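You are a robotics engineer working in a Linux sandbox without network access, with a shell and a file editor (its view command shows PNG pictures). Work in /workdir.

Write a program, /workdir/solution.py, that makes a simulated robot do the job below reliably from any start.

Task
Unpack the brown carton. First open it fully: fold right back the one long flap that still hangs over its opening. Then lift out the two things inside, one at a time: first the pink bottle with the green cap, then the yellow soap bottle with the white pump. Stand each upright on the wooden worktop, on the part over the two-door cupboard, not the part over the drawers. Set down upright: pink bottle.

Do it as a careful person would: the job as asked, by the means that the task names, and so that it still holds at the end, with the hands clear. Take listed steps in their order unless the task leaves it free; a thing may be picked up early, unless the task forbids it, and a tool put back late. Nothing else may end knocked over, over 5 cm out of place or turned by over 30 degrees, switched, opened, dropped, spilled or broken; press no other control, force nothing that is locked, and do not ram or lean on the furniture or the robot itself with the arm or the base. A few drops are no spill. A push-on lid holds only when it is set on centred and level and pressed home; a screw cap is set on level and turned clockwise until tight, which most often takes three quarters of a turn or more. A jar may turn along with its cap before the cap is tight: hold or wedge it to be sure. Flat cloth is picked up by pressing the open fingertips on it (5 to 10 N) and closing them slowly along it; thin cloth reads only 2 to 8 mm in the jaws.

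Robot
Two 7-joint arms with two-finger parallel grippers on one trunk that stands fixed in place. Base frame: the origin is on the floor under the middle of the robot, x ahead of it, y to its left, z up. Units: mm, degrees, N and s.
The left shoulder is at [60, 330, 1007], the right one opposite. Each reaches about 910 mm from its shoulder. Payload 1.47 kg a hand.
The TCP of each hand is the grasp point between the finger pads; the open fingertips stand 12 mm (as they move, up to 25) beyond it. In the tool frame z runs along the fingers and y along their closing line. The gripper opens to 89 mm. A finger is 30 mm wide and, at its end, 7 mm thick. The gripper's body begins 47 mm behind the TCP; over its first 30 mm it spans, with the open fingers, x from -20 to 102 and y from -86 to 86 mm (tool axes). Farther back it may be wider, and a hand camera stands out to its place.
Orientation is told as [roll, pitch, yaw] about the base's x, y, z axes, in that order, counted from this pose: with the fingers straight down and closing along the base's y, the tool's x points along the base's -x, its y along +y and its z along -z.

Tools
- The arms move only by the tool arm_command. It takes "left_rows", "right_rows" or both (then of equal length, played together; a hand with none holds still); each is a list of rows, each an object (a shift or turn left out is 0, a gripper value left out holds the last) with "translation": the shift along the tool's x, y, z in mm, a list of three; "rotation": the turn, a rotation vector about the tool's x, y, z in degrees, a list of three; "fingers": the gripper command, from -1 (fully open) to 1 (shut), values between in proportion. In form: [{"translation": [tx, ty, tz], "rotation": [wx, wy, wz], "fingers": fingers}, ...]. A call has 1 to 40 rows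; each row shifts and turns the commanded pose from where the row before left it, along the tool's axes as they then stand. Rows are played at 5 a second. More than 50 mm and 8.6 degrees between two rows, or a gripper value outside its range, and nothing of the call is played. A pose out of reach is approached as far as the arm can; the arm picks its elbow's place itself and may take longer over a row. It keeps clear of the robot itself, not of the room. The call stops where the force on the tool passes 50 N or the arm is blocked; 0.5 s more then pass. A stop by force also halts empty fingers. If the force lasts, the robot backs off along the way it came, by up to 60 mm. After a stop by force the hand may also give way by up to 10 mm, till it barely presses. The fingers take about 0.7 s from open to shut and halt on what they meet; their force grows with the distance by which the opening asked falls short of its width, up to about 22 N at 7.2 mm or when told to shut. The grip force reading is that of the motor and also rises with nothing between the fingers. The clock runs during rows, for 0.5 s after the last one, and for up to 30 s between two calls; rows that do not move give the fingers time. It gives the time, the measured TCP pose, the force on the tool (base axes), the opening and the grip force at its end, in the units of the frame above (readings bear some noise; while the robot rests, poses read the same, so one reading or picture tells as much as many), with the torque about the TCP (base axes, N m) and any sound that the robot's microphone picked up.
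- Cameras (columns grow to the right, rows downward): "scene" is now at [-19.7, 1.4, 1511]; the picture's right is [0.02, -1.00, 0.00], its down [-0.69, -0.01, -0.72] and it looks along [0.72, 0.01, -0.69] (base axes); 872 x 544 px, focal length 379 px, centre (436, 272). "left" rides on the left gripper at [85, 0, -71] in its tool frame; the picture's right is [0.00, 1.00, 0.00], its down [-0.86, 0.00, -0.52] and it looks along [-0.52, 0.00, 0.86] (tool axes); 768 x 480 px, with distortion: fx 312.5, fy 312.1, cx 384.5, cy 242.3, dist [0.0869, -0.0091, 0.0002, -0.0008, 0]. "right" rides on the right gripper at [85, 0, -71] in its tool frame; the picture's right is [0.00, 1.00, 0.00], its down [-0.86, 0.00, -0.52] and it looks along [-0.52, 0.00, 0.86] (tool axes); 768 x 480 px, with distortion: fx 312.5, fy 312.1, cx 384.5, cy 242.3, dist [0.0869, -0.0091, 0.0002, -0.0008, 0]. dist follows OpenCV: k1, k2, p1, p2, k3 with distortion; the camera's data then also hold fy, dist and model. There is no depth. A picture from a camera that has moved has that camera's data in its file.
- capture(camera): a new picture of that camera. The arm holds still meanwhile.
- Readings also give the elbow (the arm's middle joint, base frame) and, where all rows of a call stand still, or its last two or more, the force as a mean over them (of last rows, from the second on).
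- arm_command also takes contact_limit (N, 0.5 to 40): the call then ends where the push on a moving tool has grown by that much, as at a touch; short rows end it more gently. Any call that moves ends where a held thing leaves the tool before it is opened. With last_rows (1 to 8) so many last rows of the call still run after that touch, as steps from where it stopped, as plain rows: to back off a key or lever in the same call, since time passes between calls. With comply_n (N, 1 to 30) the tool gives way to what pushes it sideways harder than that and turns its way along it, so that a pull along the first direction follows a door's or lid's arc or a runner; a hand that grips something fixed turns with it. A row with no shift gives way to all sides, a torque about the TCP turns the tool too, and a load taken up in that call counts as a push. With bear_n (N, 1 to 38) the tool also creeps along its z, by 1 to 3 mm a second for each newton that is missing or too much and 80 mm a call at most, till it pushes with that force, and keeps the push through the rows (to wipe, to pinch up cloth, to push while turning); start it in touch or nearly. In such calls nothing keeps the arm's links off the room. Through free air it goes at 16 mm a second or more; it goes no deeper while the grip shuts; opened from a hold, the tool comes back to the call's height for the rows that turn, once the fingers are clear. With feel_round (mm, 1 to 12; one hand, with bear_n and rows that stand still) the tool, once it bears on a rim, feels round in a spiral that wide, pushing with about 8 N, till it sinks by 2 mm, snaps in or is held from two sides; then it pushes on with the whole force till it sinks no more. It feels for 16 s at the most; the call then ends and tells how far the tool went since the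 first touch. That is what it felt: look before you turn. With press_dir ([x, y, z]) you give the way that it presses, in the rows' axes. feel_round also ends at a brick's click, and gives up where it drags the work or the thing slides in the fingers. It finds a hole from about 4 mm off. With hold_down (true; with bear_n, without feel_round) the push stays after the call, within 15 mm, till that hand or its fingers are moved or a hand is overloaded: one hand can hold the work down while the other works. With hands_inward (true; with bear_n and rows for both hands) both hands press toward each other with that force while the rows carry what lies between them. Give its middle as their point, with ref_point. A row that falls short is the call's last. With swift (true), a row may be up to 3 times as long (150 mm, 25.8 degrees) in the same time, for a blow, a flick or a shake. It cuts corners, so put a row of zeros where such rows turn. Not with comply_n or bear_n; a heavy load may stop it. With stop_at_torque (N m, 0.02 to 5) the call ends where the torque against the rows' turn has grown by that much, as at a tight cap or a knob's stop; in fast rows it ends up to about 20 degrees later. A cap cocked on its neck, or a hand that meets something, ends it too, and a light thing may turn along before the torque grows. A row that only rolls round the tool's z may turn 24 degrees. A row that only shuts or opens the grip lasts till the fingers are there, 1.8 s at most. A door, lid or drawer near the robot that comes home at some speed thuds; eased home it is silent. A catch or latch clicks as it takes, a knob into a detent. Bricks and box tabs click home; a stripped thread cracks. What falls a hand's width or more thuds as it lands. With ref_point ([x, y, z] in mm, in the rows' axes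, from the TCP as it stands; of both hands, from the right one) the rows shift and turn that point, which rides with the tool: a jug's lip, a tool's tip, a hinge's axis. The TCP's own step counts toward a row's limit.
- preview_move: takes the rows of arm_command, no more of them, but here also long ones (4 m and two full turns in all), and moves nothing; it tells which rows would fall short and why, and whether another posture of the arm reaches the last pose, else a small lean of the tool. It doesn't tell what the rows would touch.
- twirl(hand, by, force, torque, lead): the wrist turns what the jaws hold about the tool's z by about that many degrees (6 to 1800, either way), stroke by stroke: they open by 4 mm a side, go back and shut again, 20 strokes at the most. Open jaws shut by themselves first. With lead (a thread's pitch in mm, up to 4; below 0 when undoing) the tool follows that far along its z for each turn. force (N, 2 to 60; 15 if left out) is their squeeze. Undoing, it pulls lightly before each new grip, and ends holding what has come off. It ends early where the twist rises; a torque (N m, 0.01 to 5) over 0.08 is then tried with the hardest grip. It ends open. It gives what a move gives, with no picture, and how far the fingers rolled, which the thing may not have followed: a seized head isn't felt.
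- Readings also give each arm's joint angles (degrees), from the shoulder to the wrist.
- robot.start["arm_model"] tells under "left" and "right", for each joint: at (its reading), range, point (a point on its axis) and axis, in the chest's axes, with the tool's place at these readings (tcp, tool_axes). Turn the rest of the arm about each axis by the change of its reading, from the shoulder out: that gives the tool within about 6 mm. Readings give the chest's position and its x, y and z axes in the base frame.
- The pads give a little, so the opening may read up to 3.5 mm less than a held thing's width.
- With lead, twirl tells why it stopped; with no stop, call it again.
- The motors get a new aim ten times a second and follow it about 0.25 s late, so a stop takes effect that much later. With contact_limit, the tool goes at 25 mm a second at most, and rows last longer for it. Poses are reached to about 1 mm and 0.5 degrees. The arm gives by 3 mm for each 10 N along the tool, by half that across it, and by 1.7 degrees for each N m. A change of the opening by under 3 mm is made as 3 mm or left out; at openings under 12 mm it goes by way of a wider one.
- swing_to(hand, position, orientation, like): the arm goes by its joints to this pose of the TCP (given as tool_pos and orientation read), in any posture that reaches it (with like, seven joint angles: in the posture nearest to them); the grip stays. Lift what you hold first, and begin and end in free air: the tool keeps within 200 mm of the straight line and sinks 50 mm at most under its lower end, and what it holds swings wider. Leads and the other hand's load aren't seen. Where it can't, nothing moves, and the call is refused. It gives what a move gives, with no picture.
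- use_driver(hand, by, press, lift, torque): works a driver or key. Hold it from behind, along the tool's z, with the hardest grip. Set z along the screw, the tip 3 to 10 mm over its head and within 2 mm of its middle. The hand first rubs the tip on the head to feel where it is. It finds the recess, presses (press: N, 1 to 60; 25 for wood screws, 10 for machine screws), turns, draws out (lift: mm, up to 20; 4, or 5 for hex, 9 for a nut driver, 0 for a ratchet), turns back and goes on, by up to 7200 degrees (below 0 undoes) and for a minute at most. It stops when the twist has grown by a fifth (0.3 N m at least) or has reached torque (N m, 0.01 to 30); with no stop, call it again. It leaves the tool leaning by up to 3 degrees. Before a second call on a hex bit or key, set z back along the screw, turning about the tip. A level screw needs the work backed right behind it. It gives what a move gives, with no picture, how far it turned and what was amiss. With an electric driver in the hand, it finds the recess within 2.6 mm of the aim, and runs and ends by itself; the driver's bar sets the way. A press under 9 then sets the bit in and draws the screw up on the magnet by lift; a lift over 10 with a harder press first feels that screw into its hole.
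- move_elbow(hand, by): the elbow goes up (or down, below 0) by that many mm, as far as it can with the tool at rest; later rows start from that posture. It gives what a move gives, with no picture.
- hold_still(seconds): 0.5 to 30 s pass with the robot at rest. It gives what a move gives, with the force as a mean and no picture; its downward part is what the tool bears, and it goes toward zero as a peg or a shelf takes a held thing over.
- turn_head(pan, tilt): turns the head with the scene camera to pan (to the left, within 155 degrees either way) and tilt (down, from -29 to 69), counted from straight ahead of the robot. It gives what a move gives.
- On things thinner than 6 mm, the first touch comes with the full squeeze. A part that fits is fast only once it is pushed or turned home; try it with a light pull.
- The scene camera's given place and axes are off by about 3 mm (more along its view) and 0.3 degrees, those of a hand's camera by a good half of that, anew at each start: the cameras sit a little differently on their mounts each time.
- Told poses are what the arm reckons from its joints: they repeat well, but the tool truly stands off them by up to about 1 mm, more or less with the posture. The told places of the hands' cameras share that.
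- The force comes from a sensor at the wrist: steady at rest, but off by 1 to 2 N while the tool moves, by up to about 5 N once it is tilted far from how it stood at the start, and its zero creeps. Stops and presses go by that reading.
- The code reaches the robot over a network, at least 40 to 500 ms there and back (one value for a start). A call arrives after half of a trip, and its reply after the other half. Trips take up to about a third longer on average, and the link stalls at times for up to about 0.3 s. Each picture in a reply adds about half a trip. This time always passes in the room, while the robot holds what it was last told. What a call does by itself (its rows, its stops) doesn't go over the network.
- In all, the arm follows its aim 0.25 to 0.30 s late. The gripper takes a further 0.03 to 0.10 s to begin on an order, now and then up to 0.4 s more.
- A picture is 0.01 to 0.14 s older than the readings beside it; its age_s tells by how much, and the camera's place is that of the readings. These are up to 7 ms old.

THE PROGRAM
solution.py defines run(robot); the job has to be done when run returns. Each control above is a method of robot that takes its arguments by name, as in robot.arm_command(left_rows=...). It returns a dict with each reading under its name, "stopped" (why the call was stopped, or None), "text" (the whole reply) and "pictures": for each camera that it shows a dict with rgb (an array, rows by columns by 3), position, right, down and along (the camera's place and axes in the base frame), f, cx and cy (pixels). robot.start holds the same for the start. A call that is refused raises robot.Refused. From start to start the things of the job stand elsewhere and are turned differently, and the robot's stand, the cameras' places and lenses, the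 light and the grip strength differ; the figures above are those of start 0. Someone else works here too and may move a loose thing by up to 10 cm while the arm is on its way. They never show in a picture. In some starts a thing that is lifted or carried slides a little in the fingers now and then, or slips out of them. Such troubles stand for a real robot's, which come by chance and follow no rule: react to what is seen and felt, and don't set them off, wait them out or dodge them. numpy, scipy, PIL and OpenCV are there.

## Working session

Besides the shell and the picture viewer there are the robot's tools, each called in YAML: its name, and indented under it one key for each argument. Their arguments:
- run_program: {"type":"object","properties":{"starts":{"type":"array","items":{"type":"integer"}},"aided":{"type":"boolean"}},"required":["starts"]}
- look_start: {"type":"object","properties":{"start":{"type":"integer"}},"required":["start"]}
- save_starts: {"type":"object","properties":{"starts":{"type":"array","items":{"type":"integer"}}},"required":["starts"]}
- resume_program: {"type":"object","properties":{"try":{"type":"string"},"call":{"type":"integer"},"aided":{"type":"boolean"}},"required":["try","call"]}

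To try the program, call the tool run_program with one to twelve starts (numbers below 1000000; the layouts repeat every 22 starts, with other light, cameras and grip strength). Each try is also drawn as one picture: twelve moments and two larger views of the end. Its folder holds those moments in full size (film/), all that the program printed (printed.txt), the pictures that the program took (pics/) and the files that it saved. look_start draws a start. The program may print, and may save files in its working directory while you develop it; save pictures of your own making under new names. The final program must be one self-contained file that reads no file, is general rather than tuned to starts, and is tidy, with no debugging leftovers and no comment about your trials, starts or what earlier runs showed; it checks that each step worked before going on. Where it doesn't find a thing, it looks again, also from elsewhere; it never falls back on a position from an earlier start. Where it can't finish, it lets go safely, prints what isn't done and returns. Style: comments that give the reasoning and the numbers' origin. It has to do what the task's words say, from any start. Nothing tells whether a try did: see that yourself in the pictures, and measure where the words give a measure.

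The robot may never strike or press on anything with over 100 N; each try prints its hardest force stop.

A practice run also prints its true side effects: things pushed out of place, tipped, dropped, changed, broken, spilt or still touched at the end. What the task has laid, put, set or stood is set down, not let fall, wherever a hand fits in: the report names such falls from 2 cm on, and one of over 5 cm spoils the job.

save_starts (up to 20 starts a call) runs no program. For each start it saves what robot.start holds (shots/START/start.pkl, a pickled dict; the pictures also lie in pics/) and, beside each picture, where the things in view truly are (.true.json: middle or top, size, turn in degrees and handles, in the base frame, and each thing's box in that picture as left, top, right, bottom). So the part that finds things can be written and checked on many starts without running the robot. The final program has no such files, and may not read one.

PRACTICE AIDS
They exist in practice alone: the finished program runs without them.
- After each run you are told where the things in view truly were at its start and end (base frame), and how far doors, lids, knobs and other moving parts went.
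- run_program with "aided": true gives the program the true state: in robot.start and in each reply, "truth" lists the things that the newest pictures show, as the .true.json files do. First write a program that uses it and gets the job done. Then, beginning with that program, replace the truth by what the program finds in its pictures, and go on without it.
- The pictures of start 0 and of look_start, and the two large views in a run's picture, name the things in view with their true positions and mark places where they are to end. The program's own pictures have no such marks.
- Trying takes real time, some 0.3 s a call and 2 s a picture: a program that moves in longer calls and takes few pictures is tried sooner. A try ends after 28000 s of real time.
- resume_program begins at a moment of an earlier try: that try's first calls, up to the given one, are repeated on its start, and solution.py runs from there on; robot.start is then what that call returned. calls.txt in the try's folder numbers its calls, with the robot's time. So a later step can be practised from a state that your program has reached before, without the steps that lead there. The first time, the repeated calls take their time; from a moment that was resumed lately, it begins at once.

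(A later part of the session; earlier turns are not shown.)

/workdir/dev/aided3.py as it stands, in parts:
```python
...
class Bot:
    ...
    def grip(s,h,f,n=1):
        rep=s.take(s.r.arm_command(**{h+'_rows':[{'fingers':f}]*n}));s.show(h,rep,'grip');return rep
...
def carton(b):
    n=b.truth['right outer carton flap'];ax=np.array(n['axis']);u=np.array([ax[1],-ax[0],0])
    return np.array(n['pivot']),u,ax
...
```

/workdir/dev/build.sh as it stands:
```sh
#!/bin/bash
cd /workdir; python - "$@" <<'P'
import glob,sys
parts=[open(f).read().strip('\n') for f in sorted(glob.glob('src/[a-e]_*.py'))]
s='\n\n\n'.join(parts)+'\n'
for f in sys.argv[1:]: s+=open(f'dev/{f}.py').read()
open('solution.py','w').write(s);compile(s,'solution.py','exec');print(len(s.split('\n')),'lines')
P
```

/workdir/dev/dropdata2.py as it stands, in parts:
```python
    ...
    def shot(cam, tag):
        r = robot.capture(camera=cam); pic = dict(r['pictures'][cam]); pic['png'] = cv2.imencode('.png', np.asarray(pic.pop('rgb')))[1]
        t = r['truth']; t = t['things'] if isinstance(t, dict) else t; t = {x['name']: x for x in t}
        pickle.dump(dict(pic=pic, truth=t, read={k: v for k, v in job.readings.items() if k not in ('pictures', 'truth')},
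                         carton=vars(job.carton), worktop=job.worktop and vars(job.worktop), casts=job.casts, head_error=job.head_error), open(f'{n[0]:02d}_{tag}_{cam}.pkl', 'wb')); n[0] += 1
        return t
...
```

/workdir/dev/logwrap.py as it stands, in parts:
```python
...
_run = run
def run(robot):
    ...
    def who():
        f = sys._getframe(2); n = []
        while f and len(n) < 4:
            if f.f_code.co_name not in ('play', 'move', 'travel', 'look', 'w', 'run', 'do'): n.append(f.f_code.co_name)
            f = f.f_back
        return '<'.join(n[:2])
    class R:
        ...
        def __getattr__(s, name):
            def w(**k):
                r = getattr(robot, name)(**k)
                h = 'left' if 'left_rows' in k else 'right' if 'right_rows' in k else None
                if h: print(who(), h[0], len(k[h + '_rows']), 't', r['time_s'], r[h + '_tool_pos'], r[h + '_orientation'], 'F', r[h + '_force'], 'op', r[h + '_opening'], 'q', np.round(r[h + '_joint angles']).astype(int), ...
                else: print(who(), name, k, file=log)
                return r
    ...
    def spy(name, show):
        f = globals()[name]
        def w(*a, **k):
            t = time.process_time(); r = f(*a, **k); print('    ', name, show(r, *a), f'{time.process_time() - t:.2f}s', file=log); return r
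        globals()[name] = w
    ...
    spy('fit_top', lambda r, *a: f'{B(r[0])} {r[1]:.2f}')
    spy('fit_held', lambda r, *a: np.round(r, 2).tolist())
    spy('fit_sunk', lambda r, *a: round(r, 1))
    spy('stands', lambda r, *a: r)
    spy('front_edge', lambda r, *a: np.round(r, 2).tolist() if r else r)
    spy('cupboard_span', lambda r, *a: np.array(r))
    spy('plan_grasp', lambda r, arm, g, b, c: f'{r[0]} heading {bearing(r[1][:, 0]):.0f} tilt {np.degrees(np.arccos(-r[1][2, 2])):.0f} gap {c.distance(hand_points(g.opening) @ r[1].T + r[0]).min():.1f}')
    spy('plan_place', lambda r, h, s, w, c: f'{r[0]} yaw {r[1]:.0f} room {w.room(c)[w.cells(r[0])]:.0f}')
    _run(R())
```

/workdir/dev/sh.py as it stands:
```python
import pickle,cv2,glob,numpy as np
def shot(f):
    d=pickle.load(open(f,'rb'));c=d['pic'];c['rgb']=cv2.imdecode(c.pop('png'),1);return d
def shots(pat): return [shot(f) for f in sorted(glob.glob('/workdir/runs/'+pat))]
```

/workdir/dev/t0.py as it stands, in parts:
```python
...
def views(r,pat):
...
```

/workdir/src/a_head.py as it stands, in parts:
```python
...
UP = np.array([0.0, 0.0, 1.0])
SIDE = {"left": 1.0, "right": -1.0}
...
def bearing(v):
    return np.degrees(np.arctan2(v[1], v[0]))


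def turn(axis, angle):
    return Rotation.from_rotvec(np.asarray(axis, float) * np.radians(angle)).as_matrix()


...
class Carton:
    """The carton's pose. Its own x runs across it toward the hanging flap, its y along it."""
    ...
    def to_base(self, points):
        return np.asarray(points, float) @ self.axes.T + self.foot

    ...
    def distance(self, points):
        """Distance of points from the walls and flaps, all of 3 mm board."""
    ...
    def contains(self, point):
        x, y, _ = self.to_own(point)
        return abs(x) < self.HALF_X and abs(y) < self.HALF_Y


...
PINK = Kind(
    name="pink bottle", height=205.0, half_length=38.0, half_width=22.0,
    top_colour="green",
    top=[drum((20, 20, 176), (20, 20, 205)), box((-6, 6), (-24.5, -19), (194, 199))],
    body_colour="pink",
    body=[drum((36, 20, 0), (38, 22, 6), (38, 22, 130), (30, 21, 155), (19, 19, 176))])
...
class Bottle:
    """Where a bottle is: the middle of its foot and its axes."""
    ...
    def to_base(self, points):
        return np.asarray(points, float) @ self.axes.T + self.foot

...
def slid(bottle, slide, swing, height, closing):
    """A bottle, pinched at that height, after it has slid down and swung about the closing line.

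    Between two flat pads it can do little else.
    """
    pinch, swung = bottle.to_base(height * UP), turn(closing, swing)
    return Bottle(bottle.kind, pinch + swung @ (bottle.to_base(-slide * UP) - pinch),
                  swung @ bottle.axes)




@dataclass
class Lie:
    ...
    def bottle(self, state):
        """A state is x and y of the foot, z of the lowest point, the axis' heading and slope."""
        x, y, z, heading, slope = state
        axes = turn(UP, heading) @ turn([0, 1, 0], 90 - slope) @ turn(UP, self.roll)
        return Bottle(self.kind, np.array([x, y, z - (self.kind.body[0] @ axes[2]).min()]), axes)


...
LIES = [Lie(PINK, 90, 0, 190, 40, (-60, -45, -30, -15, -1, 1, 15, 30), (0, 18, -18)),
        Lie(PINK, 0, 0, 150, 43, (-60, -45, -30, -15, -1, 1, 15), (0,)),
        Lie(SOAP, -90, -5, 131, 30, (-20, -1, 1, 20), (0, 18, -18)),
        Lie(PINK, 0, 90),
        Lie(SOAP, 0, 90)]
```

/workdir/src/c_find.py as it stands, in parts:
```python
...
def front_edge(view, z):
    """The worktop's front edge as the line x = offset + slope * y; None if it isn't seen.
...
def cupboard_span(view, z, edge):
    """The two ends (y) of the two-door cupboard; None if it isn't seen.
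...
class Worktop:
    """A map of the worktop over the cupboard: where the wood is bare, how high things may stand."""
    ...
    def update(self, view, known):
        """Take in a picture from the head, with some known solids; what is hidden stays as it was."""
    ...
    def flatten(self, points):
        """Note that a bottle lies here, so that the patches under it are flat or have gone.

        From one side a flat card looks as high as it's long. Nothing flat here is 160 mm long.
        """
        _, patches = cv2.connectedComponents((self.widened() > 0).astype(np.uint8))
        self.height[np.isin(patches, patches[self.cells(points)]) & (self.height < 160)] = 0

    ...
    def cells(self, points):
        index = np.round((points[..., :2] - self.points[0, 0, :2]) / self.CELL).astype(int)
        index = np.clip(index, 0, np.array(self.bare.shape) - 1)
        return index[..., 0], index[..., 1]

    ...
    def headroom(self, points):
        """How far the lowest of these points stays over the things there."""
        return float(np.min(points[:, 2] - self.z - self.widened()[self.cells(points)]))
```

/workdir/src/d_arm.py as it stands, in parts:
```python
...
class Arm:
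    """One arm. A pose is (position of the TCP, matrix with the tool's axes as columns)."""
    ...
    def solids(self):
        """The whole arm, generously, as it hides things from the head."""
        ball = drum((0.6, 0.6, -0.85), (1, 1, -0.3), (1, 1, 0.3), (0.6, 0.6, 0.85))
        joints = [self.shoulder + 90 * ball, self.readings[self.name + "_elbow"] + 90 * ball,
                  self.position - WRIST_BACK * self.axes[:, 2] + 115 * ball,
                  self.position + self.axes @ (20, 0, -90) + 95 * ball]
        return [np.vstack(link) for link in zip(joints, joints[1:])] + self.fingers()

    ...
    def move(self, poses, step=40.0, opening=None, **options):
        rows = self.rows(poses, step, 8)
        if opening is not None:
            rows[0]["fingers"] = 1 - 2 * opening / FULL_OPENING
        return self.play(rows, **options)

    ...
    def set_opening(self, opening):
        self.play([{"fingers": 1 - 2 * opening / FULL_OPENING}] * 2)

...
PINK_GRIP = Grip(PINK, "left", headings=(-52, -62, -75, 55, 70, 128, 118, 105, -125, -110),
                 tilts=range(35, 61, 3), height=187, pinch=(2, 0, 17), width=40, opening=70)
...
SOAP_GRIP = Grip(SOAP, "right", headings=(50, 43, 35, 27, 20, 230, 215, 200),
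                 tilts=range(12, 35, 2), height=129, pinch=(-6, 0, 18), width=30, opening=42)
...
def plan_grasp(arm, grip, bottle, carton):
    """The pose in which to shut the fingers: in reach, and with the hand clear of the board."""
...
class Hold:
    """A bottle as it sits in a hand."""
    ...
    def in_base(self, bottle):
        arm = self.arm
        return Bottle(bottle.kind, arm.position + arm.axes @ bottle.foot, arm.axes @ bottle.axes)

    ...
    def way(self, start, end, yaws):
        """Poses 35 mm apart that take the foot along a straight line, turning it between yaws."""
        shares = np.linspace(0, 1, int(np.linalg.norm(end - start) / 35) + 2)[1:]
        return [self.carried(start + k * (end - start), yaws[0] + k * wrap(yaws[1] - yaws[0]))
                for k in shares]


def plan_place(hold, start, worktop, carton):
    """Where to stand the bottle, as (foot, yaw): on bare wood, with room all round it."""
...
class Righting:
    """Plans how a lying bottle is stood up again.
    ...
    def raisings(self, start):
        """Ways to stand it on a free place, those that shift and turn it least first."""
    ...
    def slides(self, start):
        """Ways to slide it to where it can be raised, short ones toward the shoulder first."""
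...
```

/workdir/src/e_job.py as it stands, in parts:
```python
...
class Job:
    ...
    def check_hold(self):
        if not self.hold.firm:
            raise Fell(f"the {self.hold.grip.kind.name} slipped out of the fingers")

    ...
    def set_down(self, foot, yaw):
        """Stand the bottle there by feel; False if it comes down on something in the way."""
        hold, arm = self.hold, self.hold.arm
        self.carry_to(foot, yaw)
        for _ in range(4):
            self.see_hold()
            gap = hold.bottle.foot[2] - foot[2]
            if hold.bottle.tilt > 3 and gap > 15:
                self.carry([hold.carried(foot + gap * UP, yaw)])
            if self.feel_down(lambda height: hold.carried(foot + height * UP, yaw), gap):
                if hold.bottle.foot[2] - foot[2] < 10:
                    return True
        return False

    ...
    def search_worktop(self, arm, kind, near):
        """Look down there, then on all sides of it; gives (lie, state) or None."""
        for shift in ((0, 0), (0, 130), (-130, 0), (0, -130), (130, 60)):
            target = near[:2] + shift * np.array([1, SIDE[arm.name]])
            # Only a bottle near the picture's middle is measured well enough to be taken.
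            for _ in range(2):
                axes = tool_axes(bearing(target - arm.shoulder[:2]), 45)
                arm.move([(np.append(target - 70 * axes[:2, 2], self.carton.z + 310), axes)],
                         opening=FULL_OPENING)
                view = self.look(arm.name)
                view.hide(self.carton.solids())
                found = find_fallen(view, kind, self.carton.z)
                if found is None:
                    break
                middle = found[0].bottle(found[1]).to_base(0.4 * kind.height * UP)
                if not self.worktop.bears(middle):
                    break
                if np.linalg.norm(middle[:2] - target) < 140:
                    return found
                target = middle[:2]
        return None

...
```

```bash
cd /workdir; cat > dev/droptest.py <<'E'


# ---- dev: let each bottle go once in its descent (a little tilted), to exercise the recovery ----
import os
_rng = np.random.default_rng(int.from_bytes(os.urandom(4), 'little'))
_carry, _dropped = Job.carry, set()
def _drop_carry(self, poses):
    hold = self.hold; kind = hold.grip.kind; arm = hold.arm
    if kind.name in _dropped or len(poses) < 5 or self.carton.contains(self.hold.in_base(hold.as_taken).foot + poses[-1][0] - arm.position):
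        return _carry(self, poses)
    _dropped.add(kind.name)
    k = int(_rng.integers(0, 2))
    _carry(self, poses[:len(poses) - k])
    a = _rng.uniform(0, 360); tilt = 14 if kind is PINK else 24
    arm.move([(arm.position, turn(turn(UP, a)[:, 0], tilt) @ arm.axes)])
    arm.set_opening(hold.grip.width + 30)
    print('TESTDROP', kind.name, k, np.round(hold.bottle.foot), round(a))
    self.readings[arm.name + '_opening'] = 0.0
    self.check_hold()
Job.carry = _drop_carry
E
python - <<'E'
import re
s=open('/workdir/dev/logwrap.py').read()
if 'find_fallen' not in s:
    s=s.replace("    _run(R())","""    spy('find_fallen', lambda r, *a: r and f'roll {r[0].roll} {r[1]}')
    _plan = Righting.plan
    def plan(self, start):
        t = time.process_time()
        try: r = _plan(self, start)
        finally: print('     plan', f'{time.process_time() - t:.1f}s', file=log)
        print('     handling', r.contact[0], 'z', np.round(r.contact[1][:, 2], 2).tolist(), 'goal', r.goal, file=log); return r
    Righting.plan = plan
    _run(R())""")
    s=s.replace("else: print(who(), name, k, file=log)","elif name == 'preview_move': print(who(), name, 'SHORT' if 'fall short' in r['text'] else 'ok', file=log)\n                else: print(who(), name, k, file=log)")
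    open('/workdir/dev/logwrap.py','w').write(s)
E
sed -i 's/        hold, arm = self.hold, self.hold.arm\n        self.carry_to/XX/' src/e_job.py
python - <<'E'
s=open('/workdir/src/e_job.py').read()
s=s.replace('''in the way."""
        hold, arm = self.hold, self.hold.arm
        self.carry_to''','''in the way."""
        hold = self.hold
        self.carry_to''')
open('/workdir/src/e_job.py','w').write(s)
s=open('/workdir/src/a_head.py').read()
s=s.replace("swung @ bottle.axes)\n\n\n\n\n","swung @ bottle.axes)\n\n\n")
open('/workdir/src/a_head.py','w').write(s)
E
dev/build.sh droptest logwrap
```

```text
1631 lines
```

run_program:
  starts: [142,143,144]
  aided: true

```text
start 142: the program crashed; ended at 73 s after 45 calls; force stops 0; side effects: conditioner tipped; ink pad was pushed out of place; stamp was pushed out of place; picture: runs/022_start142/film.png
truly, at the start (base frame, mm): right outer carton flap middle [650.0, -50.0, 1076.0], turned to 35.0 degrees (shut 0.0, open 170.0); conditioner bottle middle [604.0, 0.0, 972.0], turned 0.0 degrees; hand soap bottle middle [604.0, -100.0, 945.0], turned 0.0 degrees; left outer carton flap middle [490.0, -50.0, 1060.0], turned to 170.0 degrees (shut 0.0, open 170.0); front inner carton flap middle [604.0, -201.0, 1056.0], turned to 170.0 degrees (shut 0.0, open 170.0); soap pump middle [598.0, -104.0, 1033.0], slid to -0.0 (shut 0.0, open 13.0); conditioner bottle flip lid middle [604.0, 0.0, 1075.0], turned to -0.0 degrees (shut 0.0, open 150.0); rear inner carton flap middle [604.0, 101.0, 1056.0], turned to 170.0 degrees (shut 0.0, open 170.0); printed carton middle [604.0, -50.0, 961.0], turned 0.0 degrees
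truly, at the end (base frame, mm): right outer carton flap middle [718.0, -50.0, 1060.0], turned to 170.0 degrees (shut 0.0, open 170.0); conditioner bottle middle [703.0, 388.0, 892.0], turned 24.0 degrees; supply cupboard worktop top [798.0, 50.0, 870.0], turned -90.0 degrees; hand soap bottle middle [604.0, -100.0, 945.0], turned 0.0 degrees; rubber stamp middle [602.0, 422.0, 909.0], turned -58.0 degrees; rear inner carton flap middle [604.0, 101.0, 1056.0], turned to 170.0 degrees (shut 0.0, open 170.0); conditioner bottle flip lid middle [662.0, 482.0, 892.0], turned to 0.0 degrees (shut 0.0, open 150.0); stock card middle [630.0, 230.0, 870.0], turned -88.0 degrees; print key middle [733.0, 601.0, 934.0], slid to -0.0 (shut 0.0, open 2.0); ink pad middle [845.0, 434.0, 877.0], turned -105.0 degrees; ink pad lid middle [915.0, 414.0, 873.0], turned to 180.0 degrees (shut 0.0, open 180.0); label printer lid middle [819.0, 650.0, 956.0], turned to -0.0 degrees (shut 0.0, open 105.0); front inner carton flap middle [604.0, -201.0, 1056.0], turned to 170.0 degrees (shut 0.0, open 170.0); label printer middle [805.0, 650.0, 903.0], turned -90.0 degrees; printer power switch middle [734.0, 701.0, 934.0], turned to -10.0 degrees (shut -10.0, open 10.0); pen pot middle [990.0, 250.0, 919.0], turned 0.0 degrees
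truly, parts that move: right outer carton flap turns from 0 (shut) to 170 (open) degrees: 35 at the start, 35 to 170 on the way, 170 at the end; left outer carton flap turns from 0 (shut) to 170 (open) degrees: 170 at the start, 170 to 170 on the way, 170 at the end; front inner carton flap turns from 0 (shut) to 170 (open) degrees: 170 at the start, 170 to 170 on the way, 170 at the end; soap pump slides from 0 (shut) to 13 (open) mm: -0 at the start, -0 to -0 on the way, -0 at the end; conditioner bottle flip lid turns from 0 (shut) to 150 (open) degrees: -0 at the start, -0 to 0.1 on the way, 0 at the end; rear inner carton flap turns from 0 (shut) to 170 (open) degrees: 170 at the start, 170 to 170 on the way, 170 at the end; spray bottle trigger turns from 0 (shut) to 20 (open) degrees: -0 at the start, -0 to -0 on the way, -0 at the end; ink pad lid turns from 0 (shut) to 180 (open) degrees: 180 at the start, 180 to 180 on the way, 180 at the end
~~~~~^^^^^^^^^^^
  File "solution.py", line 1400, in deliver
    if self.set_down(foot, yaw):
       ~~~~~~~~~~~~~^^^^^^^^^^^
  File "solution.py", line 1413, in set_down
    self.carry_to(foot, yaw)
    ~~~~~~~~~~~~~^^^^^^^^^^^
  File "solution.py", line 1386, in carry_to
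    self.carry(hold.way(now.foot, start, (now.yaw, now.yaw))
    ~~~~~~~~~~^^^^^^^^^^^^^^^^^^^^^^^^^^^^^^^^^^^^^^^^^^^^^^
               + hold.way(start, end, (now.yaw, yaw)) + [hold.carried(end, yaw)]
               ^^^^^^^^^^^^^^^^^^^^^^^^^^^^^^^^^^^^^^^^^^^^^^^^^^^^^^^^^^^^^^^^^
               + hold.way(end, low, (yaw, yaw)))
               ^^^^^^^^^^^^^^^^^^^^^^^^^^^^^^^^^
  File "solution.py", line 1578, in _drop_carry
    self.check_hold()
    ~~~~~~~~~~~~~~~^^
  File "solution.py", line 1368, in check_hold
    raise Fell(f"the {self.hold.grip.kind.name} slipped out of the fingers")
<run_path>.Fell: the pink bottle slipped out of the fingers

During handling of the above exception, another exception occurred:

Traceback (most recent call last):
  File "solution.py", line 1630, in run
    _run(R())
    ~~~~^^^^^
  File "solution.py", line 1555, in run
    job.do()
    ~~~~~~^^
  File "solution.py", line 1119, in do
    self.unpack(grip)
    ~~~~~~~~~~~^^^^^^
  File "solution.py", line 1270, in unpack
    if self.stand_up(grip, foot):
       ~~~~~~~~~~~~~^^^^^^^^^^^^
  File "solution.py", line 1468, in stand_up
    handling = righting.plan(state)
  File "solution.py", line 1626, in plan
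    try: r = _plan(self, start)
             ~~~~~^^^^^^^^^^^^^
  File "solution.py", line 1015, in plan
    if self.arm.can_follow([option.approach, option.contact, *option.way, *option.retreat]):
       ~~~~~~~~~~~~~~~~~~~^^^^^^^^^^^^^^^^^^^^^^^^^^^^^^^^^^^^^^^^^^^^^^^^^^^^^^^^^^^^^^^^^
  File "solution.py", line 801, in can_follow
    reply = self.robot.preview_move(**{self.name + "_rows": self.rows(poses, 1000, 180)})
  File "solution.py", line 1600, in w
    if h: print(who(), h[0], len(k[h + '_rows']), 't', r['time_s'], r[h + '_tool_pos'], r[h + '_orientation'], 'F', r[h + '_force'], 'op', r[h + '_opening'], 'q', np.round(r[h + '_joint angles']).astype(int), (r['stopped'] or '')[:110], file=log)
                                                       ~^^^^^^^^^^
KeyError: 'time_s'

start 143: the program ran to its end; ended at 117 s after 66 calls; force stops 0; side effects: conditioner was dropped, not set down; conditioner bottle was let fall 6 cm into its place; picture: runs/022_start143/film.png
truly, at the start (base frame, mm): right outer carton flap middle [648.0, -100.0, 1076.0], turned to 35.0 degrees (shut 0.0, open 170.0); conditioner bottle middle [602.0, -50.0, 972.0], turned 0.0 degrees; hand soap bottle middle [602.0, -150.0, 945.0], turned 0.0 degrees; rear inner carton flap middle [602.0, 51.0, 1056.0], turned to 170.0 degrees (shut 0.0, open 170.0); left outer carton flap middle [488.0, -100.0, 1060.0], turned to 170.0 degrees (shut 0.0, open 170.0); conditioner bottle flip lid middle [602.0, -50.0, 1075.0], turned to -0.0 degrees (shut 0.0, open 150.0); soap pump middle [596.0, -154.0, 1033.0], slid to -0.0 (shut 0.0, open 13.0); front inner carton flap middle [602.0, -251.0, 1056.0], turned to 170.0 degrees (shut 0.0, open 170.0); printed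 carton middle [602.0, -100.0, 961.0], turned 0.0 degrees
truly, at the end (base frame, mm): right outer carton flap middle [716.0, -100.0, 1060.0], turned to 170.0 degrees (shut 0.0, open 170.0); conditioner bottle middle [729.0, 135.0, 967.0], turned 13.0 degrees; supply cupboard worktop top [798.0, 0.0, 870.0], turned -90.0 degrees; hand soap bottle middle [601.0, -288.0, 940.0], turned -31.0 degrees; soap pump middle [594.0, -289.0, 1028.0], slid to -0.0 (shut 0.0, open 13.0); front inner carton flap middle [602.0, -251.0, 1056.0], turned to 170.0 degrees (shut 0.0, open 170.0); left outer carton flap middle [488.0, -100.0, 1060.0], turned to 170.0 degrees (shut 0.0, open 170.0)
truly, parts that move: right outer carton flap turns from 0 (shut) to 170 (open) degrees: 35 at the start, 35 to 170 on the way, 170 at the end; rear inner carton flap turns from 0 (shut) to 170 (open) degrees: 170 at the start, 170 to 170 on the way, 170 at the end; left outer carton flap turns from 0 (shut) to 170 (open) degrees: 170 at the start, 170 to 170 on the way, 170 at the end; conditioner bottle flip lid turns from 0 (shut) to 150 (open) degrees: -0 at the start, -0 to 0.1 on the way, -0 at the end; soap pump slides from 0 (shut) to 13 (open) mm: -0 at the start, -0 to -0 on the way, -0 at the end; front inner carton flap turns from 0 (shut) to 170 (open) degrees: 170 at the start, 170 to 170 on the way, 170 at the end; spray bottle trigger turns from 0 (shut) to 20 (open) degrees: -0 at the start, -0 to -0 on the way, -0 at the end; ink pad lid turns from 0 (shut) to 180 (open) degrees: 180 at the start, 180 to 180 on the way, 180 at the end
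TESTDROP pink bottle 1 [729. 124. 946.] 167
Looking for it, as the pink bottle slipped out of the fingers.
TESTDROP soap bottle 0 [ 591. -310.  919.] 348
Looking for it, as the soap bottle slipped out of the fingers.
Done: the carton is open and both bottles stand on the worktop over the cupboard.

start 144: the program ran to its end; ended at 90 s after 44 calls; force stops 0; side effects: conditioner tipped; conditioner was dropped, not set down; picture: runs/022_start144/film.png
truly, at the start (base frame, mm): right outer carton flap middle [776.0, -81.0, 1076.0], turned to 35.0 degrees (shut 0.0, open 170.0); conditioner bottle middle [730.0, -31.0, 972.0], turned 0.0 degrees; supply cupboard worktop top [798.0, 50.0, 870.0], turned -90.0 degrees; hand soap bottle middle [730.0, -131.0, 945.0], turned 0.0 degrees; left outer carton flap middle [616.0, -81.0, 1060.0], turned to 170.0 degrees (shut 0.0, open 170.0); rear inner carton flap middle [730.0, 70.0, 1056.0], turned to 170.0 degrees (shut 0.0, open 170.0); conditioner bottle flip lid middle [730.0, -31.0, 1075.0], turned to -0.0 degrees (shut 0.0, open 150.0); front inner carton flap middle [730.0, -232.0, 1056.0], turned to 170.0 degrees (shut 0.0, open 170.0); soap pump middle [724.0, -135.0, 1033.0], slid to -0.0 (shut 0.0, open 13.0)
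truly, at the end (base frame, mm): right outer carton flap middle [847.0, -113.0, 1061.0], turned to 169.9 degrees (shut 0.0, open 170.0); conditioner bottle middle [745.0, 182.0, 893.0], turned -7.0 degrees; supply cupboard worktop top [798.0, 50.0, 870.0], turned -90.0 degrees; hand soap bottle middle [731.0, -143.0, 945.0], turned -3.0 degrees
truly, parts that move: right outer carton flap turns from 0 (shut) to 170 (open) degrees: 35 at the start, 35 to 170 on the way, 169.9 at the end; left outer carton flap turns from 0 (shut) to 170 (open) degrees: 170 at the start, 169.9 to 170 on the way, 169.9 at the end; rear inner carton flap turns from 0 (shut) to 170 (open) degrees: 170 at the start, 168.4 to 170 on the way, 168.4 at the end; conditioner bottle flip lid turns from 0 (shut) to 150 (open) degrees: -0 at the start, -0 to -0 on the way, 0 at the end; front inner carton flap turns from 0 (shut) to 170 (open) degrees: 170 at the start, 170 to 170 on the way, 170 at the end; soap pump slides from 0 (shut) to 13 (open) mm: -0 at the start, -0 to -0 on the way, -0 at the end; spray bottle trigger turns from 0 (shut) to 20 (open) degrees: -0 at the start, -0 to -0 on the way, -0 at the end; ink pad lid turns from 0 (shut) to 180 (open) degrees: 180 at the start, 180 to 180 on the way, 180 at the end
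TESTDROP pink bottle 0 [767. 210. 914.] 350
Looking for it, as the pink bottle slipped out of the fingers.
Stopped, as the pink bottle lies where it can't be stood up. Not done: stand the pink bottle on the worktop; stand the soap bottle on the worktop.
```

View /workdir/runs/022_start144/film.png

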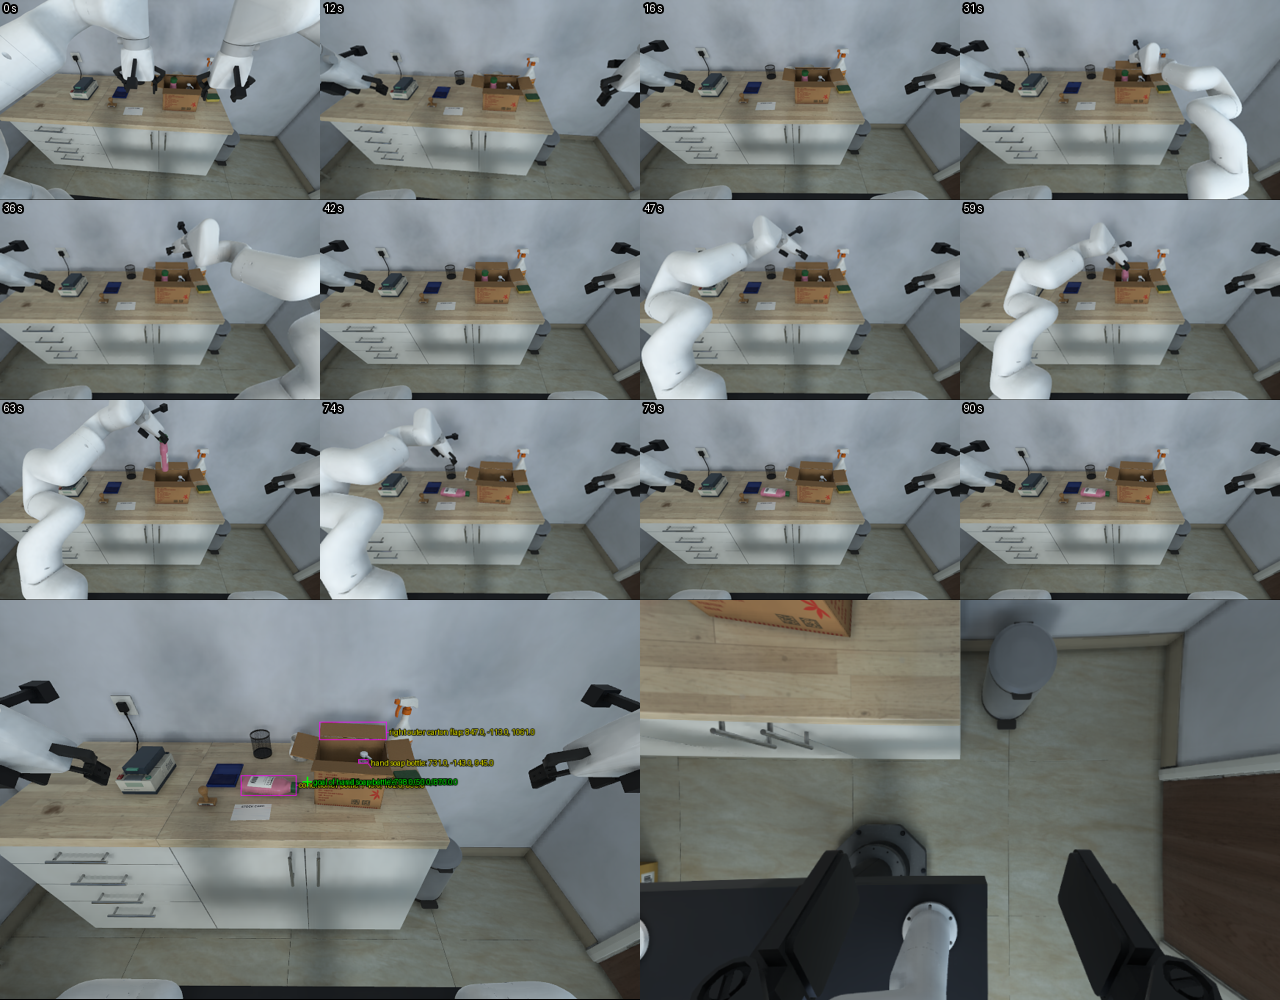

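```bash
cd /workdir; tail -22 runs/022_start144/log.txt | cut -c1-260; ls runs/022_start144/pics | tail; echo; tail -8 runs/022_start142/log.txt | cut -c1-260
```

```text
     fit_sunk 3.4 0.01s
lift<unpack l 4 t 59.1 [719.6, -25.9, 1123.5] [0.2, 35.0, 127.1] F [-0.8, 0.2, -3.2] op 40.8 q [ 21  36   5  54  15  60 -33] 
sunk<lift capture {'camera': 'left'}
     fit_sunk 3.4 0.02s
lift<unpack l 5 t 62.4 [683.8, -6.9, 1294.9] [-7.1, 45.9, 122.4] F [-1.1, -0.1, -3.7] op 40.8 q [ 20  28   6  46  16  64 -32] 
sunk<lift capture {'camera': 'left'}
     fit_sunk 4.0 0.01s
deliver<unpack capture {'camera': 'scene'}
carry<_drop_carry l 14 t 67.4 [749.4, 166.6, 1109.8] [0.3, 34.9, 140.1] F [-0.6, -0.2, -3.7] op 40.8 q [  6  25   4  74  20  53 -39] 
_drop_carry<carry_to l 2 t 68.8 [749.9, 166.4, 1109.4] [-13.0, 27.3, 133.0] F [-0.9, 0.2, -3.3] op 40.8 q [ 13  25  -1  72   6  53 -34] 
set_opening<_drop_carry l 2 t 71.1 [749.8, 166.9, 1109.2] [-13.5, 27.2, 132.8] F [-0.6, 0.0, -0.2] op 70.0 q [ 13  25  -1  72   5  53 -34] 
set_opening<release l 2 t 72.6 [749.7, 166.8, 1109.5] [-13.5, 27.2, 132.8] F [-0.8, 0.0, -0.2] op 84.0 q [ 13  25  -1  72   5  53 -34] 
back_off<release l 4 t 74.5 [716.3, 177.7, 1170.5] [-13.5, 27.3, 132.8] F [-0.9, -0.1, -0.2] op 84.0 q [ 13  18  -1  72   5  60 -33] 
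rest<stand_up l 13 t 78.7 [331.1, 400.0, 1251.5] [0.1, 30.1, -179.9] F [-0.8, 0.1, 0.1] op 84.0 q [  1 -53  -9 120  -4  82  -7] 
head_views<stand_up capture {'camera': 'scene'}
     carton_quality [ 732.5 -103.   870.1   -6.4  170. ] 0.97 0.00s
search_worktop<stand_up l 12 t 82.7 [709.3, 171.4, 1179.2] [0.0, 44.9, 166.2] F [-0.8, 0.3, 0.3] op 88.7 q [10  7  4 94 -1 34  0] 
search_worktop<stand_up capture {'camera': 'left'}
     find_fallen roll 90 [757.1 275.7 870.1 262.1   0. ] 1.51s
     plan 0.2s
rest<let_go l 13 t 88.5 [329.5, 399.8, 1248.7] [0.0, 30.1, 179.9] F [-0.5, -0.3, -0.6] op 88.7 q [  0 -53  -9 120  -3  82  -8] 
rest<let_go r 2 t 89.8 [329.4, -399.3, 1250.3] [0.1, 30.0, -179.9] F [0.2, -0.2, 0.4] op 88.7 q [  2 -53 -10 120  -5  83  -6] 
037_left.json
037_left.png
040_left.json
040_left.png
041_scene.json
041_scene.png
050_scene.json
050_scene.png
052_left.json
052_left.png

     carton_quality [604.6 -48.  869.8  -0.1 170. ] 0.97 0.00s
search_worktop<stand_up l 10 t 65.8 [691.8, 246.6, 1182.2] [0.2, 44.8, 172.7] F [-0.2, -0.3, 0.4] op 88.9 q [  7   1   0 101   0  33   0] 
search_worktop<stand_up capture {'camera': 'left'}
     find_fallen None 1.38s
search_worktop<stand_up l 3 t 69.2 [689.9, 365.1, 1178.3] [0.2, 45.2, -176.7] F [-0.2, -0.3, 0.0] op 88.9 q [  2   0  -5 103   0  32   0] 
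search_worktop<stand_up capture {'camera': 'left'}
     find_fallen roll 90 [742.1 299.1 869.8 114.    0. ] 2.89s
     plan 0.2s
```

```bash
cd /workdir; cat /tmp/f5.py; echo ------; cat /tmp/f6.py; echo ------; cat /tmp/f7.py; echo -----; cat dev/kin.py; echo ----; cat dev/t0.py; ls runs/020_start132
```

```text
exec(open('/workdir/dev/t0.py').read());exec(open('/workdir/src/d_arm.py').read())
import time,pickle,os
def cases():
    if os.path.exists('/tmp/cases.pkl'): raw=pickle.load(open('/tmp/cases.pkl','rb'))
    else:
        raw=[]
        for d in sorted(glob.glob('runs/020_*')):
            r=d.split('/')[-1]
            for f in sorted(glob.glob(d+'/*above*')):
                s=shot(f);v=views(r,f.split('/')[-1][:-4])[0];grip=PINK_GRIP if v.cam=='left' else SOAP_GRIP
                c=Carton(**s['carton']);w=Worktop.__new__(Worktop);w.__dict__.update(s['worktop'])
                hv=views(r,'%02d_*'%(int(v.name[:2])-1))[0];hv.origin-=s['head_error'];c=fit_carton([hv],c,dict(x=6,y=6,yaw=2))
                v.hide(c.solids());f=find_fallen(v,grip.kind,c.z)
                if f is None: print('none',r,v.name);continue
                lie,st=f
                if lie.slope==90: continue
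                b=lie.bottle(st);hv.hide(b.body+b.top,5);w.update(hv,c.solids()+b.body+b.top)
                raw.append((r,v.cam,[l is lie for l in LIES].index(True),st,vars(c),vars(w),s['read']))
        pickle.dump(raw,open('/tmp/cases.pkl','wb'))
    for r,cam,i,st,c,wd,read in raw:
        w=Worktop.__new__(Worktop);w.__dict__.update(wd);grip=PINK_GRIP if cam=='left' else SOAP_GRIP
        yield r,Righting(Arm(None,read,grip.hand),grip,LIES[i],w,Carton(**c)),st
T=lambda p:f'{p[0]} head {bearing(p[1][:,2]):.0f} tilt {np.degrees(np.arccos(-p[1][2,2])):.0f} cam {p[1][:,0]}'
if __name__=='__main__':
    ims=[]
    for r,R,st in cases():
        w=R.worktop;im=np.dstack([np.clip(w.height*2,0,255),w.bare*80,(w.room(R.carton)>R.lie.kind.half_length+8)*200]).astype(np.uint8)
        b=R.lie.bottle(st);i,j=w.cells(b.to_base(R.skin));im[i,j]=255
        im=np.ascontiguousarray(cv2.resize(im[::-1,::-1],(690,345),interpolation=cv2.INTER_NEAREST));cv2.putText(im,r[-3:]+R.lie.kind.name,(5,20),0,.6,(255,255,0),2);ims.append(im)
    while len(ims)%3: ims.append(ims[0]*0)
    cv2.imwrite('/tmp/f1.png',np.vstack([np.hstack(ims[i:i+3]) for i in range(0,len(ims),3)])[...,::-1])
------
__name__='x';exec(open('/tmp/f5.py').read())
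for r,R,st in cases():
    R.worktop.flatten(R.lie.bottle(st).to_base(R.skin))
    t0=time.time();m=next(R.raisings(st),None) or next(R.slides(st),None)
    print(r[-3:],R.lie.kind.name[:4],R.lie.roll,st,f'{time.time()-t0:.1f}s',m and f'\n     goal {m.goal} grasp {T(m.contact)} end {T(m.way[-1])}',flush=True)
------
__name__='x';exec(open('/tmp/f5.py').read())
for r,R,st in cases():
    R.worktop.flatten(R.lie.bottle(st).to_base(R.skin))
    if next(R.raisings(st),None) or next(R.slides(st),None): continue
    P=lambda s:R.lie.bottle(s).to_base(R.skin)
    print(r,R.lie.kind.name,'start',R.worktop.headroom(P(st)),R.carton.distance(P(st)).min(),R.carton)
    spot=R.lie.bottle(st).to_base(0.35*R.lie.kind.height*UP);o=bearing(spot-R.arm.shoulder)
    for far,d in product((60,120,180),(180,210,240,270)):
        sh=far*turn(UP,o+d)[:,0];S=[st+(*(k*sh),0,0) for k in (.25,.5,.75,1)];s=S[-1]
        if R.worktop.setback[R.worktop.cells(spot+sh)]<45: continue
        pinch=R.lie.bottle(s).to_base(R.lie.height*UP);al=turn(UP,s[3])[:,0];G=[]
        for cant,lean in product(R.lie.cants,R.lie.leans[-2:]):
            ax=turn(al,cant)@tool_axes(s[3],lean);w=R.run_up(pinch-ax@R.grip.pinch,ax);pts=np.vstack([R.hand@a.T+p for p,a in w])
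            G.append((cant,lean,int(all(R.arm.reaches(*p) for p in w)),round(R.worktop.headroom(pts)),round(R.carton.distance(pts).min())))
        print('   ',far,d,R.bottle_fits(S),any(R.raisings(s)),pinch,G)
-----
import numpy as np,pickle
from scipy.spatial.transform import Rotation as Rot
from scipy.optimize import least_squares
S=pickle.load(open('/workdir/shots/0/start.pkl','rb'))
def fk(hand,q,full=False):
    m=S['arm_model'][hand];R=np.eye(3);t=np.array([0,0,1007.]);pts=[];ax=[]
    for a,p,q0,qi in zip(m['axis'],m['point'],m['at'],q):
        a=np.array(a);a/=np.linalg.norm(a);p=np.array(p)
        pts.append(R@p+t);ax.append(R@a)
        r=Rot.from_rotvec(a*np.radians(qi-q0)).as_matrix()
        t=t+R@(p-r@p);R=R@r
    P=R@np.array(m['tcp'])+t;T=R@np.array(m['tool_axes']).T
    return (P,T,np.array(pts),np.array(ax)) if full else (P,T)
if __name__=='__main__':
    np.set_printoptions(precision=2,suppress=True)
    for h in('left','right'):
        P,T,pts,ax=fk(h,np.zeros(7),True);print(P,T,pts,ax,sep='\n')
    for q4 in range(0,60,5):
        P,T,pts,ax=fk('right',[0,0,0,q4,0,0,0],True);print(q4,np.linalg.norm(pts[4]-pts[0]))
----
import sys;sys.path.insert(0,'/workdir/dev')
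from sh import *;from mont import mont
import cam as CM
for f in sorted(glob.glob('/workdir/src/[a-c]_*.py')): exec(open(f).read())
np.set_printoptions(precision=1,suppress=True,linewidth=200)
RUNS=[d.split('/')[-1] for d in sorted(glob.glob('/workdir/runs/00[67]*'))]
_c={}
def cast(r,cam):
    if (r,cam) not in _c:
        _c[r,cam]=View(shots(r+'/00_*')[0]['pic'] if cam=='scene' else CM.load(f'/workdir/runs/{r}/pics/000_{cam}')).cast
    return _c[r,cam]
def views(r,pat):
    out=[]
    for f in sorted(glob.glob(f'/workdir/runs/{r}/{pat}.pkl')):
        s=shot(f);cam=f[:-4].split('_')[-1];v=View(s['pic'],cast(r,cam));v.rgb=s['pic']['rgb'];v.name=f.split('/')[-1][:-4];v.truth=s['truth'];v.read=s['read'];v.cam=cam
        if cam!='scene':
            c=s['pic'];v.rgb=cv2.undistort(v.rgb,np.array([[c['f'],0,c['cx']],[0,c['fy'],c['cy']],[0,0,1]]),c['dist'])
            v.p=np.array(s['read'][cam+'_tool_pos']);v.R=Rotation.from_euler('xyz',s['read'][cam+'_orientation'],degrees=True).as_matrix()@np.diag([-1.,1,-1])
            v.hide([x@v.R.T+v.p for x in finger_solids(s['read'][cam+'_opening'])])
        out.append(v)
    return out
def tcarton(v):
    t=v.truth['right outer carton flap'];a=t['axis'];u=np.array([a[1],-a[0],0]);c=np.array(t['pivot'])-76.5*u
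    return Carton(c[0],c[1],870,bearing(u),t['now'])
def tbottle(v,k):
    t=v.truth['conditioner bottle' if k is PINK else 'hand soap bottle'];c=np.array(t['centre']);return Bottle(k,c-UP*(97.3 if k is PINK else 70),turn(UP,t['yaw']))
def over(v,mask,solids,gain=1.5):
    im=np.clip(v.rgb*gain,0,255).astype(np.uint8);im[v.valid<.5]//=3
    cs,_=cv2.findContours((mask>.5).astype(np.uint8),cv2.RETR_LIST,cv2.CHAIN_APPROX_NONE);cv2.drawContours(im,cs,-1,(255,0,0),1)
    cs,_=cv2.findContours((v.draw(solids)>127).astype(np.uint8),cv2.RETR_LIST,cv2.CHAIN_APPROX_NONE);cv2.drawContours(im,cs,-1,(0,255,255),1)
    return im
def tworktop(v):
    c=np.array(v.truth['stock card']['centre'][:2])+[168,-180];return np.array([798+50*round((c[0]-798)/50),50*round(c[1]/50)])
00_first_scene.pkl
01_opened_scene.pkl
02_fallen_scene.pkl
03_above_left.pkl
04_fallen_scene.pkl
calls.txt
film
film.png
pics
printed.txt
solution.py
```

```bash
cd /workdir; cat > /tmp/g0.py <<'E'
exec(open('/workdir/dev/t0.py').read());exec(open('/workdir/src/d_arm.py').read())
import time,pickle,os,copy
def layouts():
    for d in sorted(glob.glob('runs/020_*')):
        r=d.split('/')[-1];s=shot(d+'/01_opened_scene.pkl');v=views(r,'01_opened_scene')[0];v.origin-=s['head_error']
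        c=Carton(**s['carton']);e=front_edge(v,c.z);sp=cupboard_span(v,c.z,e);w=Worktop(c.z,e,sp);w.update(v,c.solids())
        yield r,v,c,w,s['read']
def samples(n=8):
    rng=np.random.default_rng(1)
    for r,v,c,w,read in layouts():
        for grip,lie in((PINK_GRIP,LIES[0]),(SOAP_GRIP,LIES[2])):
            arm=Arm(None,read,grip.hand);k=grip.kind
            b=Bottle(k,c.to_base([0,50*SIDE[grip.hand],5]),c.axes)
            foot,yaw=plan_place(Hold(arm,grip,b,plan_grasp(arm,grip,b,c)),b.foot,w,c)
            got=0
            for _ in range(200):
                h=yaw+rng.choice([90,-90])+rng.normal(0,30);p=foot+25*turn(UP,h)[:,0]+np.append(rng.normal(0,30,2),0)
                st=np.array([*p,h,lie.slope]);B=lie.bottle(st)
                pts=B.to_base(np.vstack(k.top+k.body))
                if c.distance(pts).min()<2 or any(c.contains(q) for q in pts) or w.setback[w.cells(B.to_base(.4*k.height*UP))]<15: continue
                yield r,arm,grip,lie,copy.deepcopy(w),c,st,v;got+=1
                if got==n: break
T=lambda p:f'{p[0]} head {bearing(p[1][:,2]):.0f} tilt {np.degrees(np.arccos(-p[1][2,2])):.0f}'
E
cat > /tmp/g1.py <<'E'
exec(open('/tmp/g0.py').read())
from collections import Counter
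C=Counter();ims={};tm=[]
for r,arm,grip,lie,w,c,st,v in samples():
    R=Righting(arm,grip,lie,w,c);w0=w.height.copy();w.flatten(lie.bottle(st).to_base(R.skin))
    if w.headroom(lie.bottle(st).to_base(R.skin))<-15: C[lie.kind.name,'blocked']+=1;continue
    t=time.time();how='raise' if next(R.raisings(st),None) else 'shift' if next(R.slides(st),None) else 'none';tm.append(time.time()-t)
    C[lie.kind.name,how]+=1
    if r not in ims: ims[r]=np.ascontiguousarray(cv2.resize(np.dstack([np.clip(w0*2,0,255),w.bare*60,w.bare*60]).astype(np.uint8)[::-1,::-1],None,fx=3,fy=3,interpolation=0))
    px=lambda p:(int((w.bare.shape[1]-1-(p[1]-w.points[0,0,1])/4)*3),int((w.bare.shape[0]-1-(p[0]-w.points[0,0,0])/4)*3))
    B=lie.bottle(st);cv2.arrowedLine(ims[r],px(B.foot),px(B.to_base(lie.kind.height*UP)),dict(none=(255,255,255),shift=(255,255,0),**{'raise':(0,255,0)})[how],2)
    for s in c.solids(): cv2.polylines(ims[r],[cv2.convexHull(np.int32([px(p) for p in s]))],True,(0,120,255),1)
print(sorted(C.items()),np.max(tm),np.mean(tm))
L=[cv2.resize(i,(640,320)) for i in ims.values()]
while len(L)%2: L.append(L[0]*0)
cv2.imwrite('/tmp/f1.png',np.vstack([np.hstack(L[i:i+2]) for i in range(0,len(L),2)])[...,::-1])
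E
time python /tmp/g1.py
```

```text
[(('pink bottle', 'none'), 28), (('pink bottle', 'raise'), 41), (('pink bottle', 'shift'), 11), (('soap bottle', 'none'), 45), (('soap bottle', 'raise'), 28), (('soap bottle', 'shift'), 7)] 2.044825792312622 0.2417957603931427
real	0m58.183s
user	0m58.123s
sys	0m0.204s
```

View /tmp/f1.png

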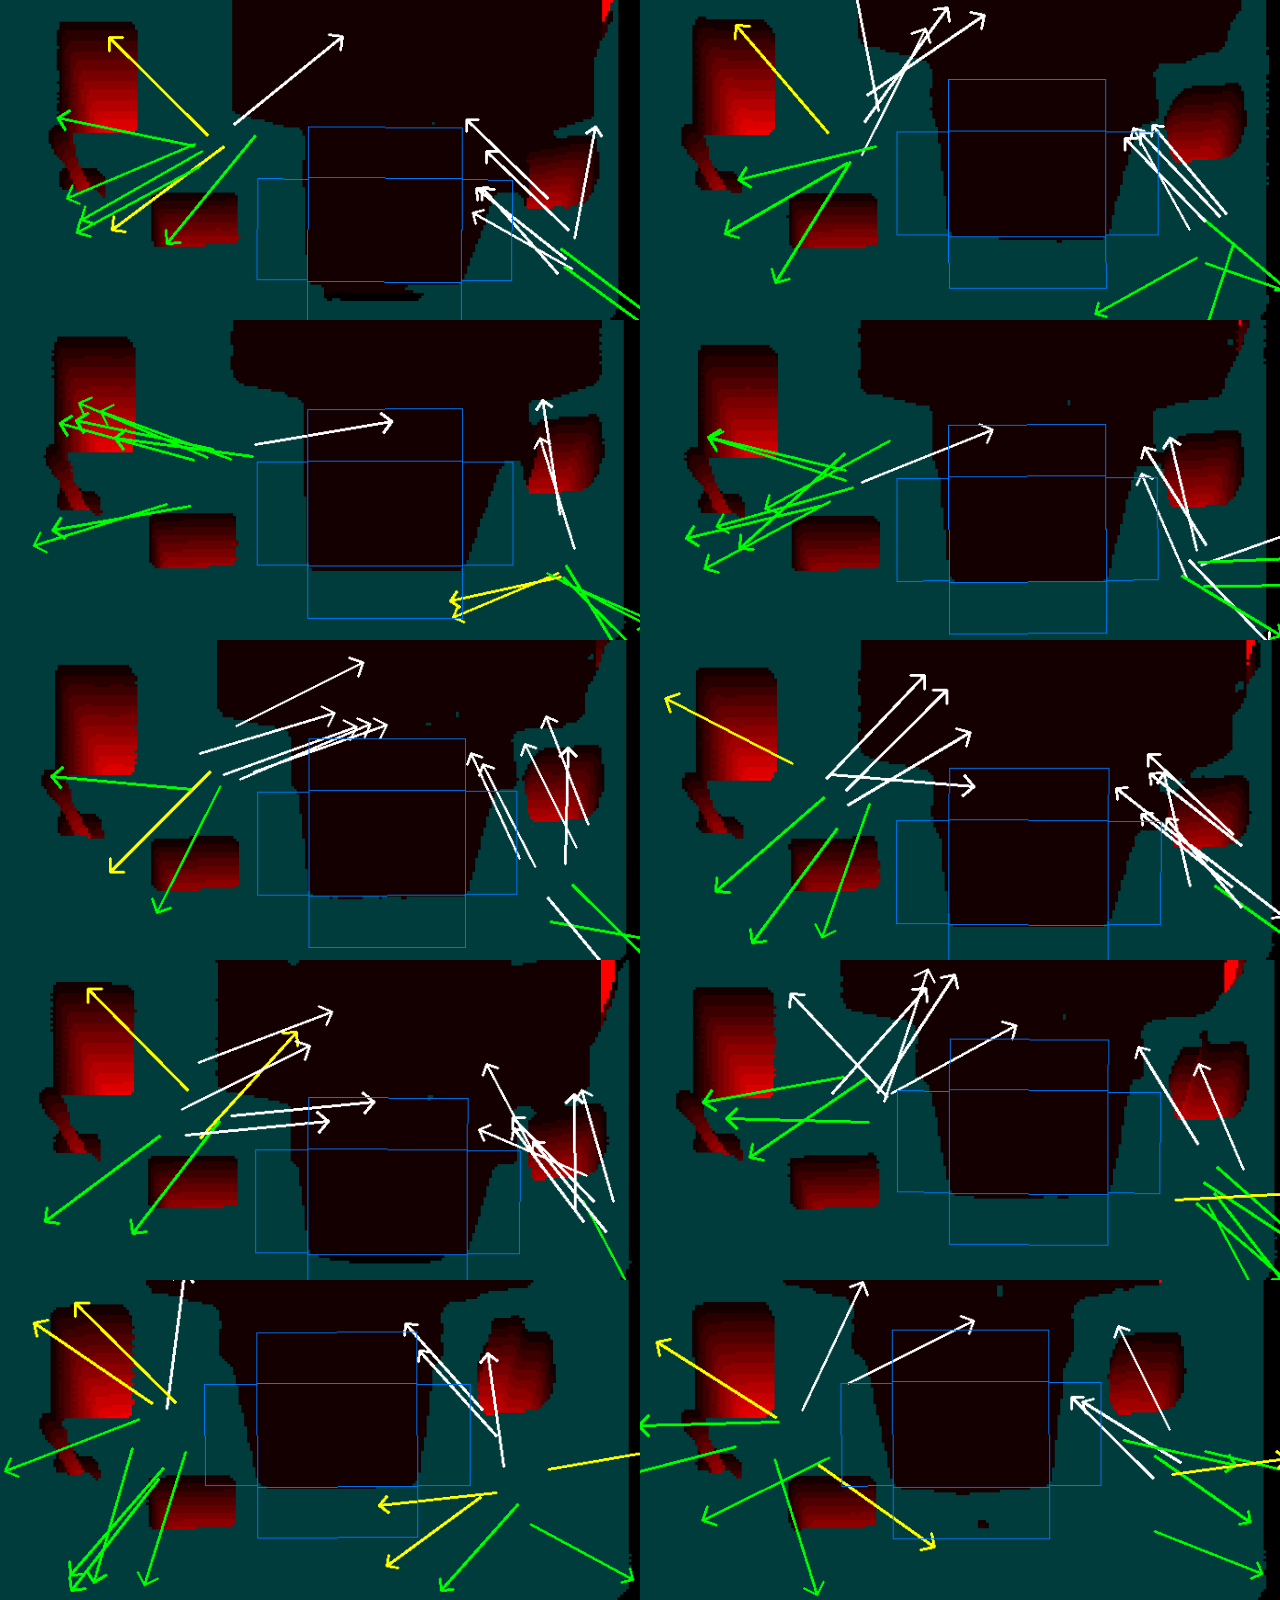

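```bash
cd /workdir; python - <<'E'
s=open('/workdir/dev/logwrap.py').read()
s=s.replace("                if h: print(who(), h[0]","                if h and name != 'preview_move': print(who(), h[0]")
open('/workdir/dev/logwrap.py','w').write(s)
s=open('/workdir/dev/droptest.py').read()
s=s.replace("k = int(_rng.integers(0, 2))","k = 0")
s=s.replace("a = _rng.uniform(0, 360); tilt = 14 if kind is PINK else 24","a = hold.bottle.yaw + _rng.uniform(-25, 25); a = a if np.cos(np.radians(a)) * (1 if kind is PINK else -1) * (1 if _rng.random() < 0.15 else -1) > 0 else a + 180; tilt = 17 if kind is PINK else 33")
open('/workdir/dev/droptest.py','w').write(s)
E
dev/build.sh droptest logwrap
```

```text
1631 lines
```

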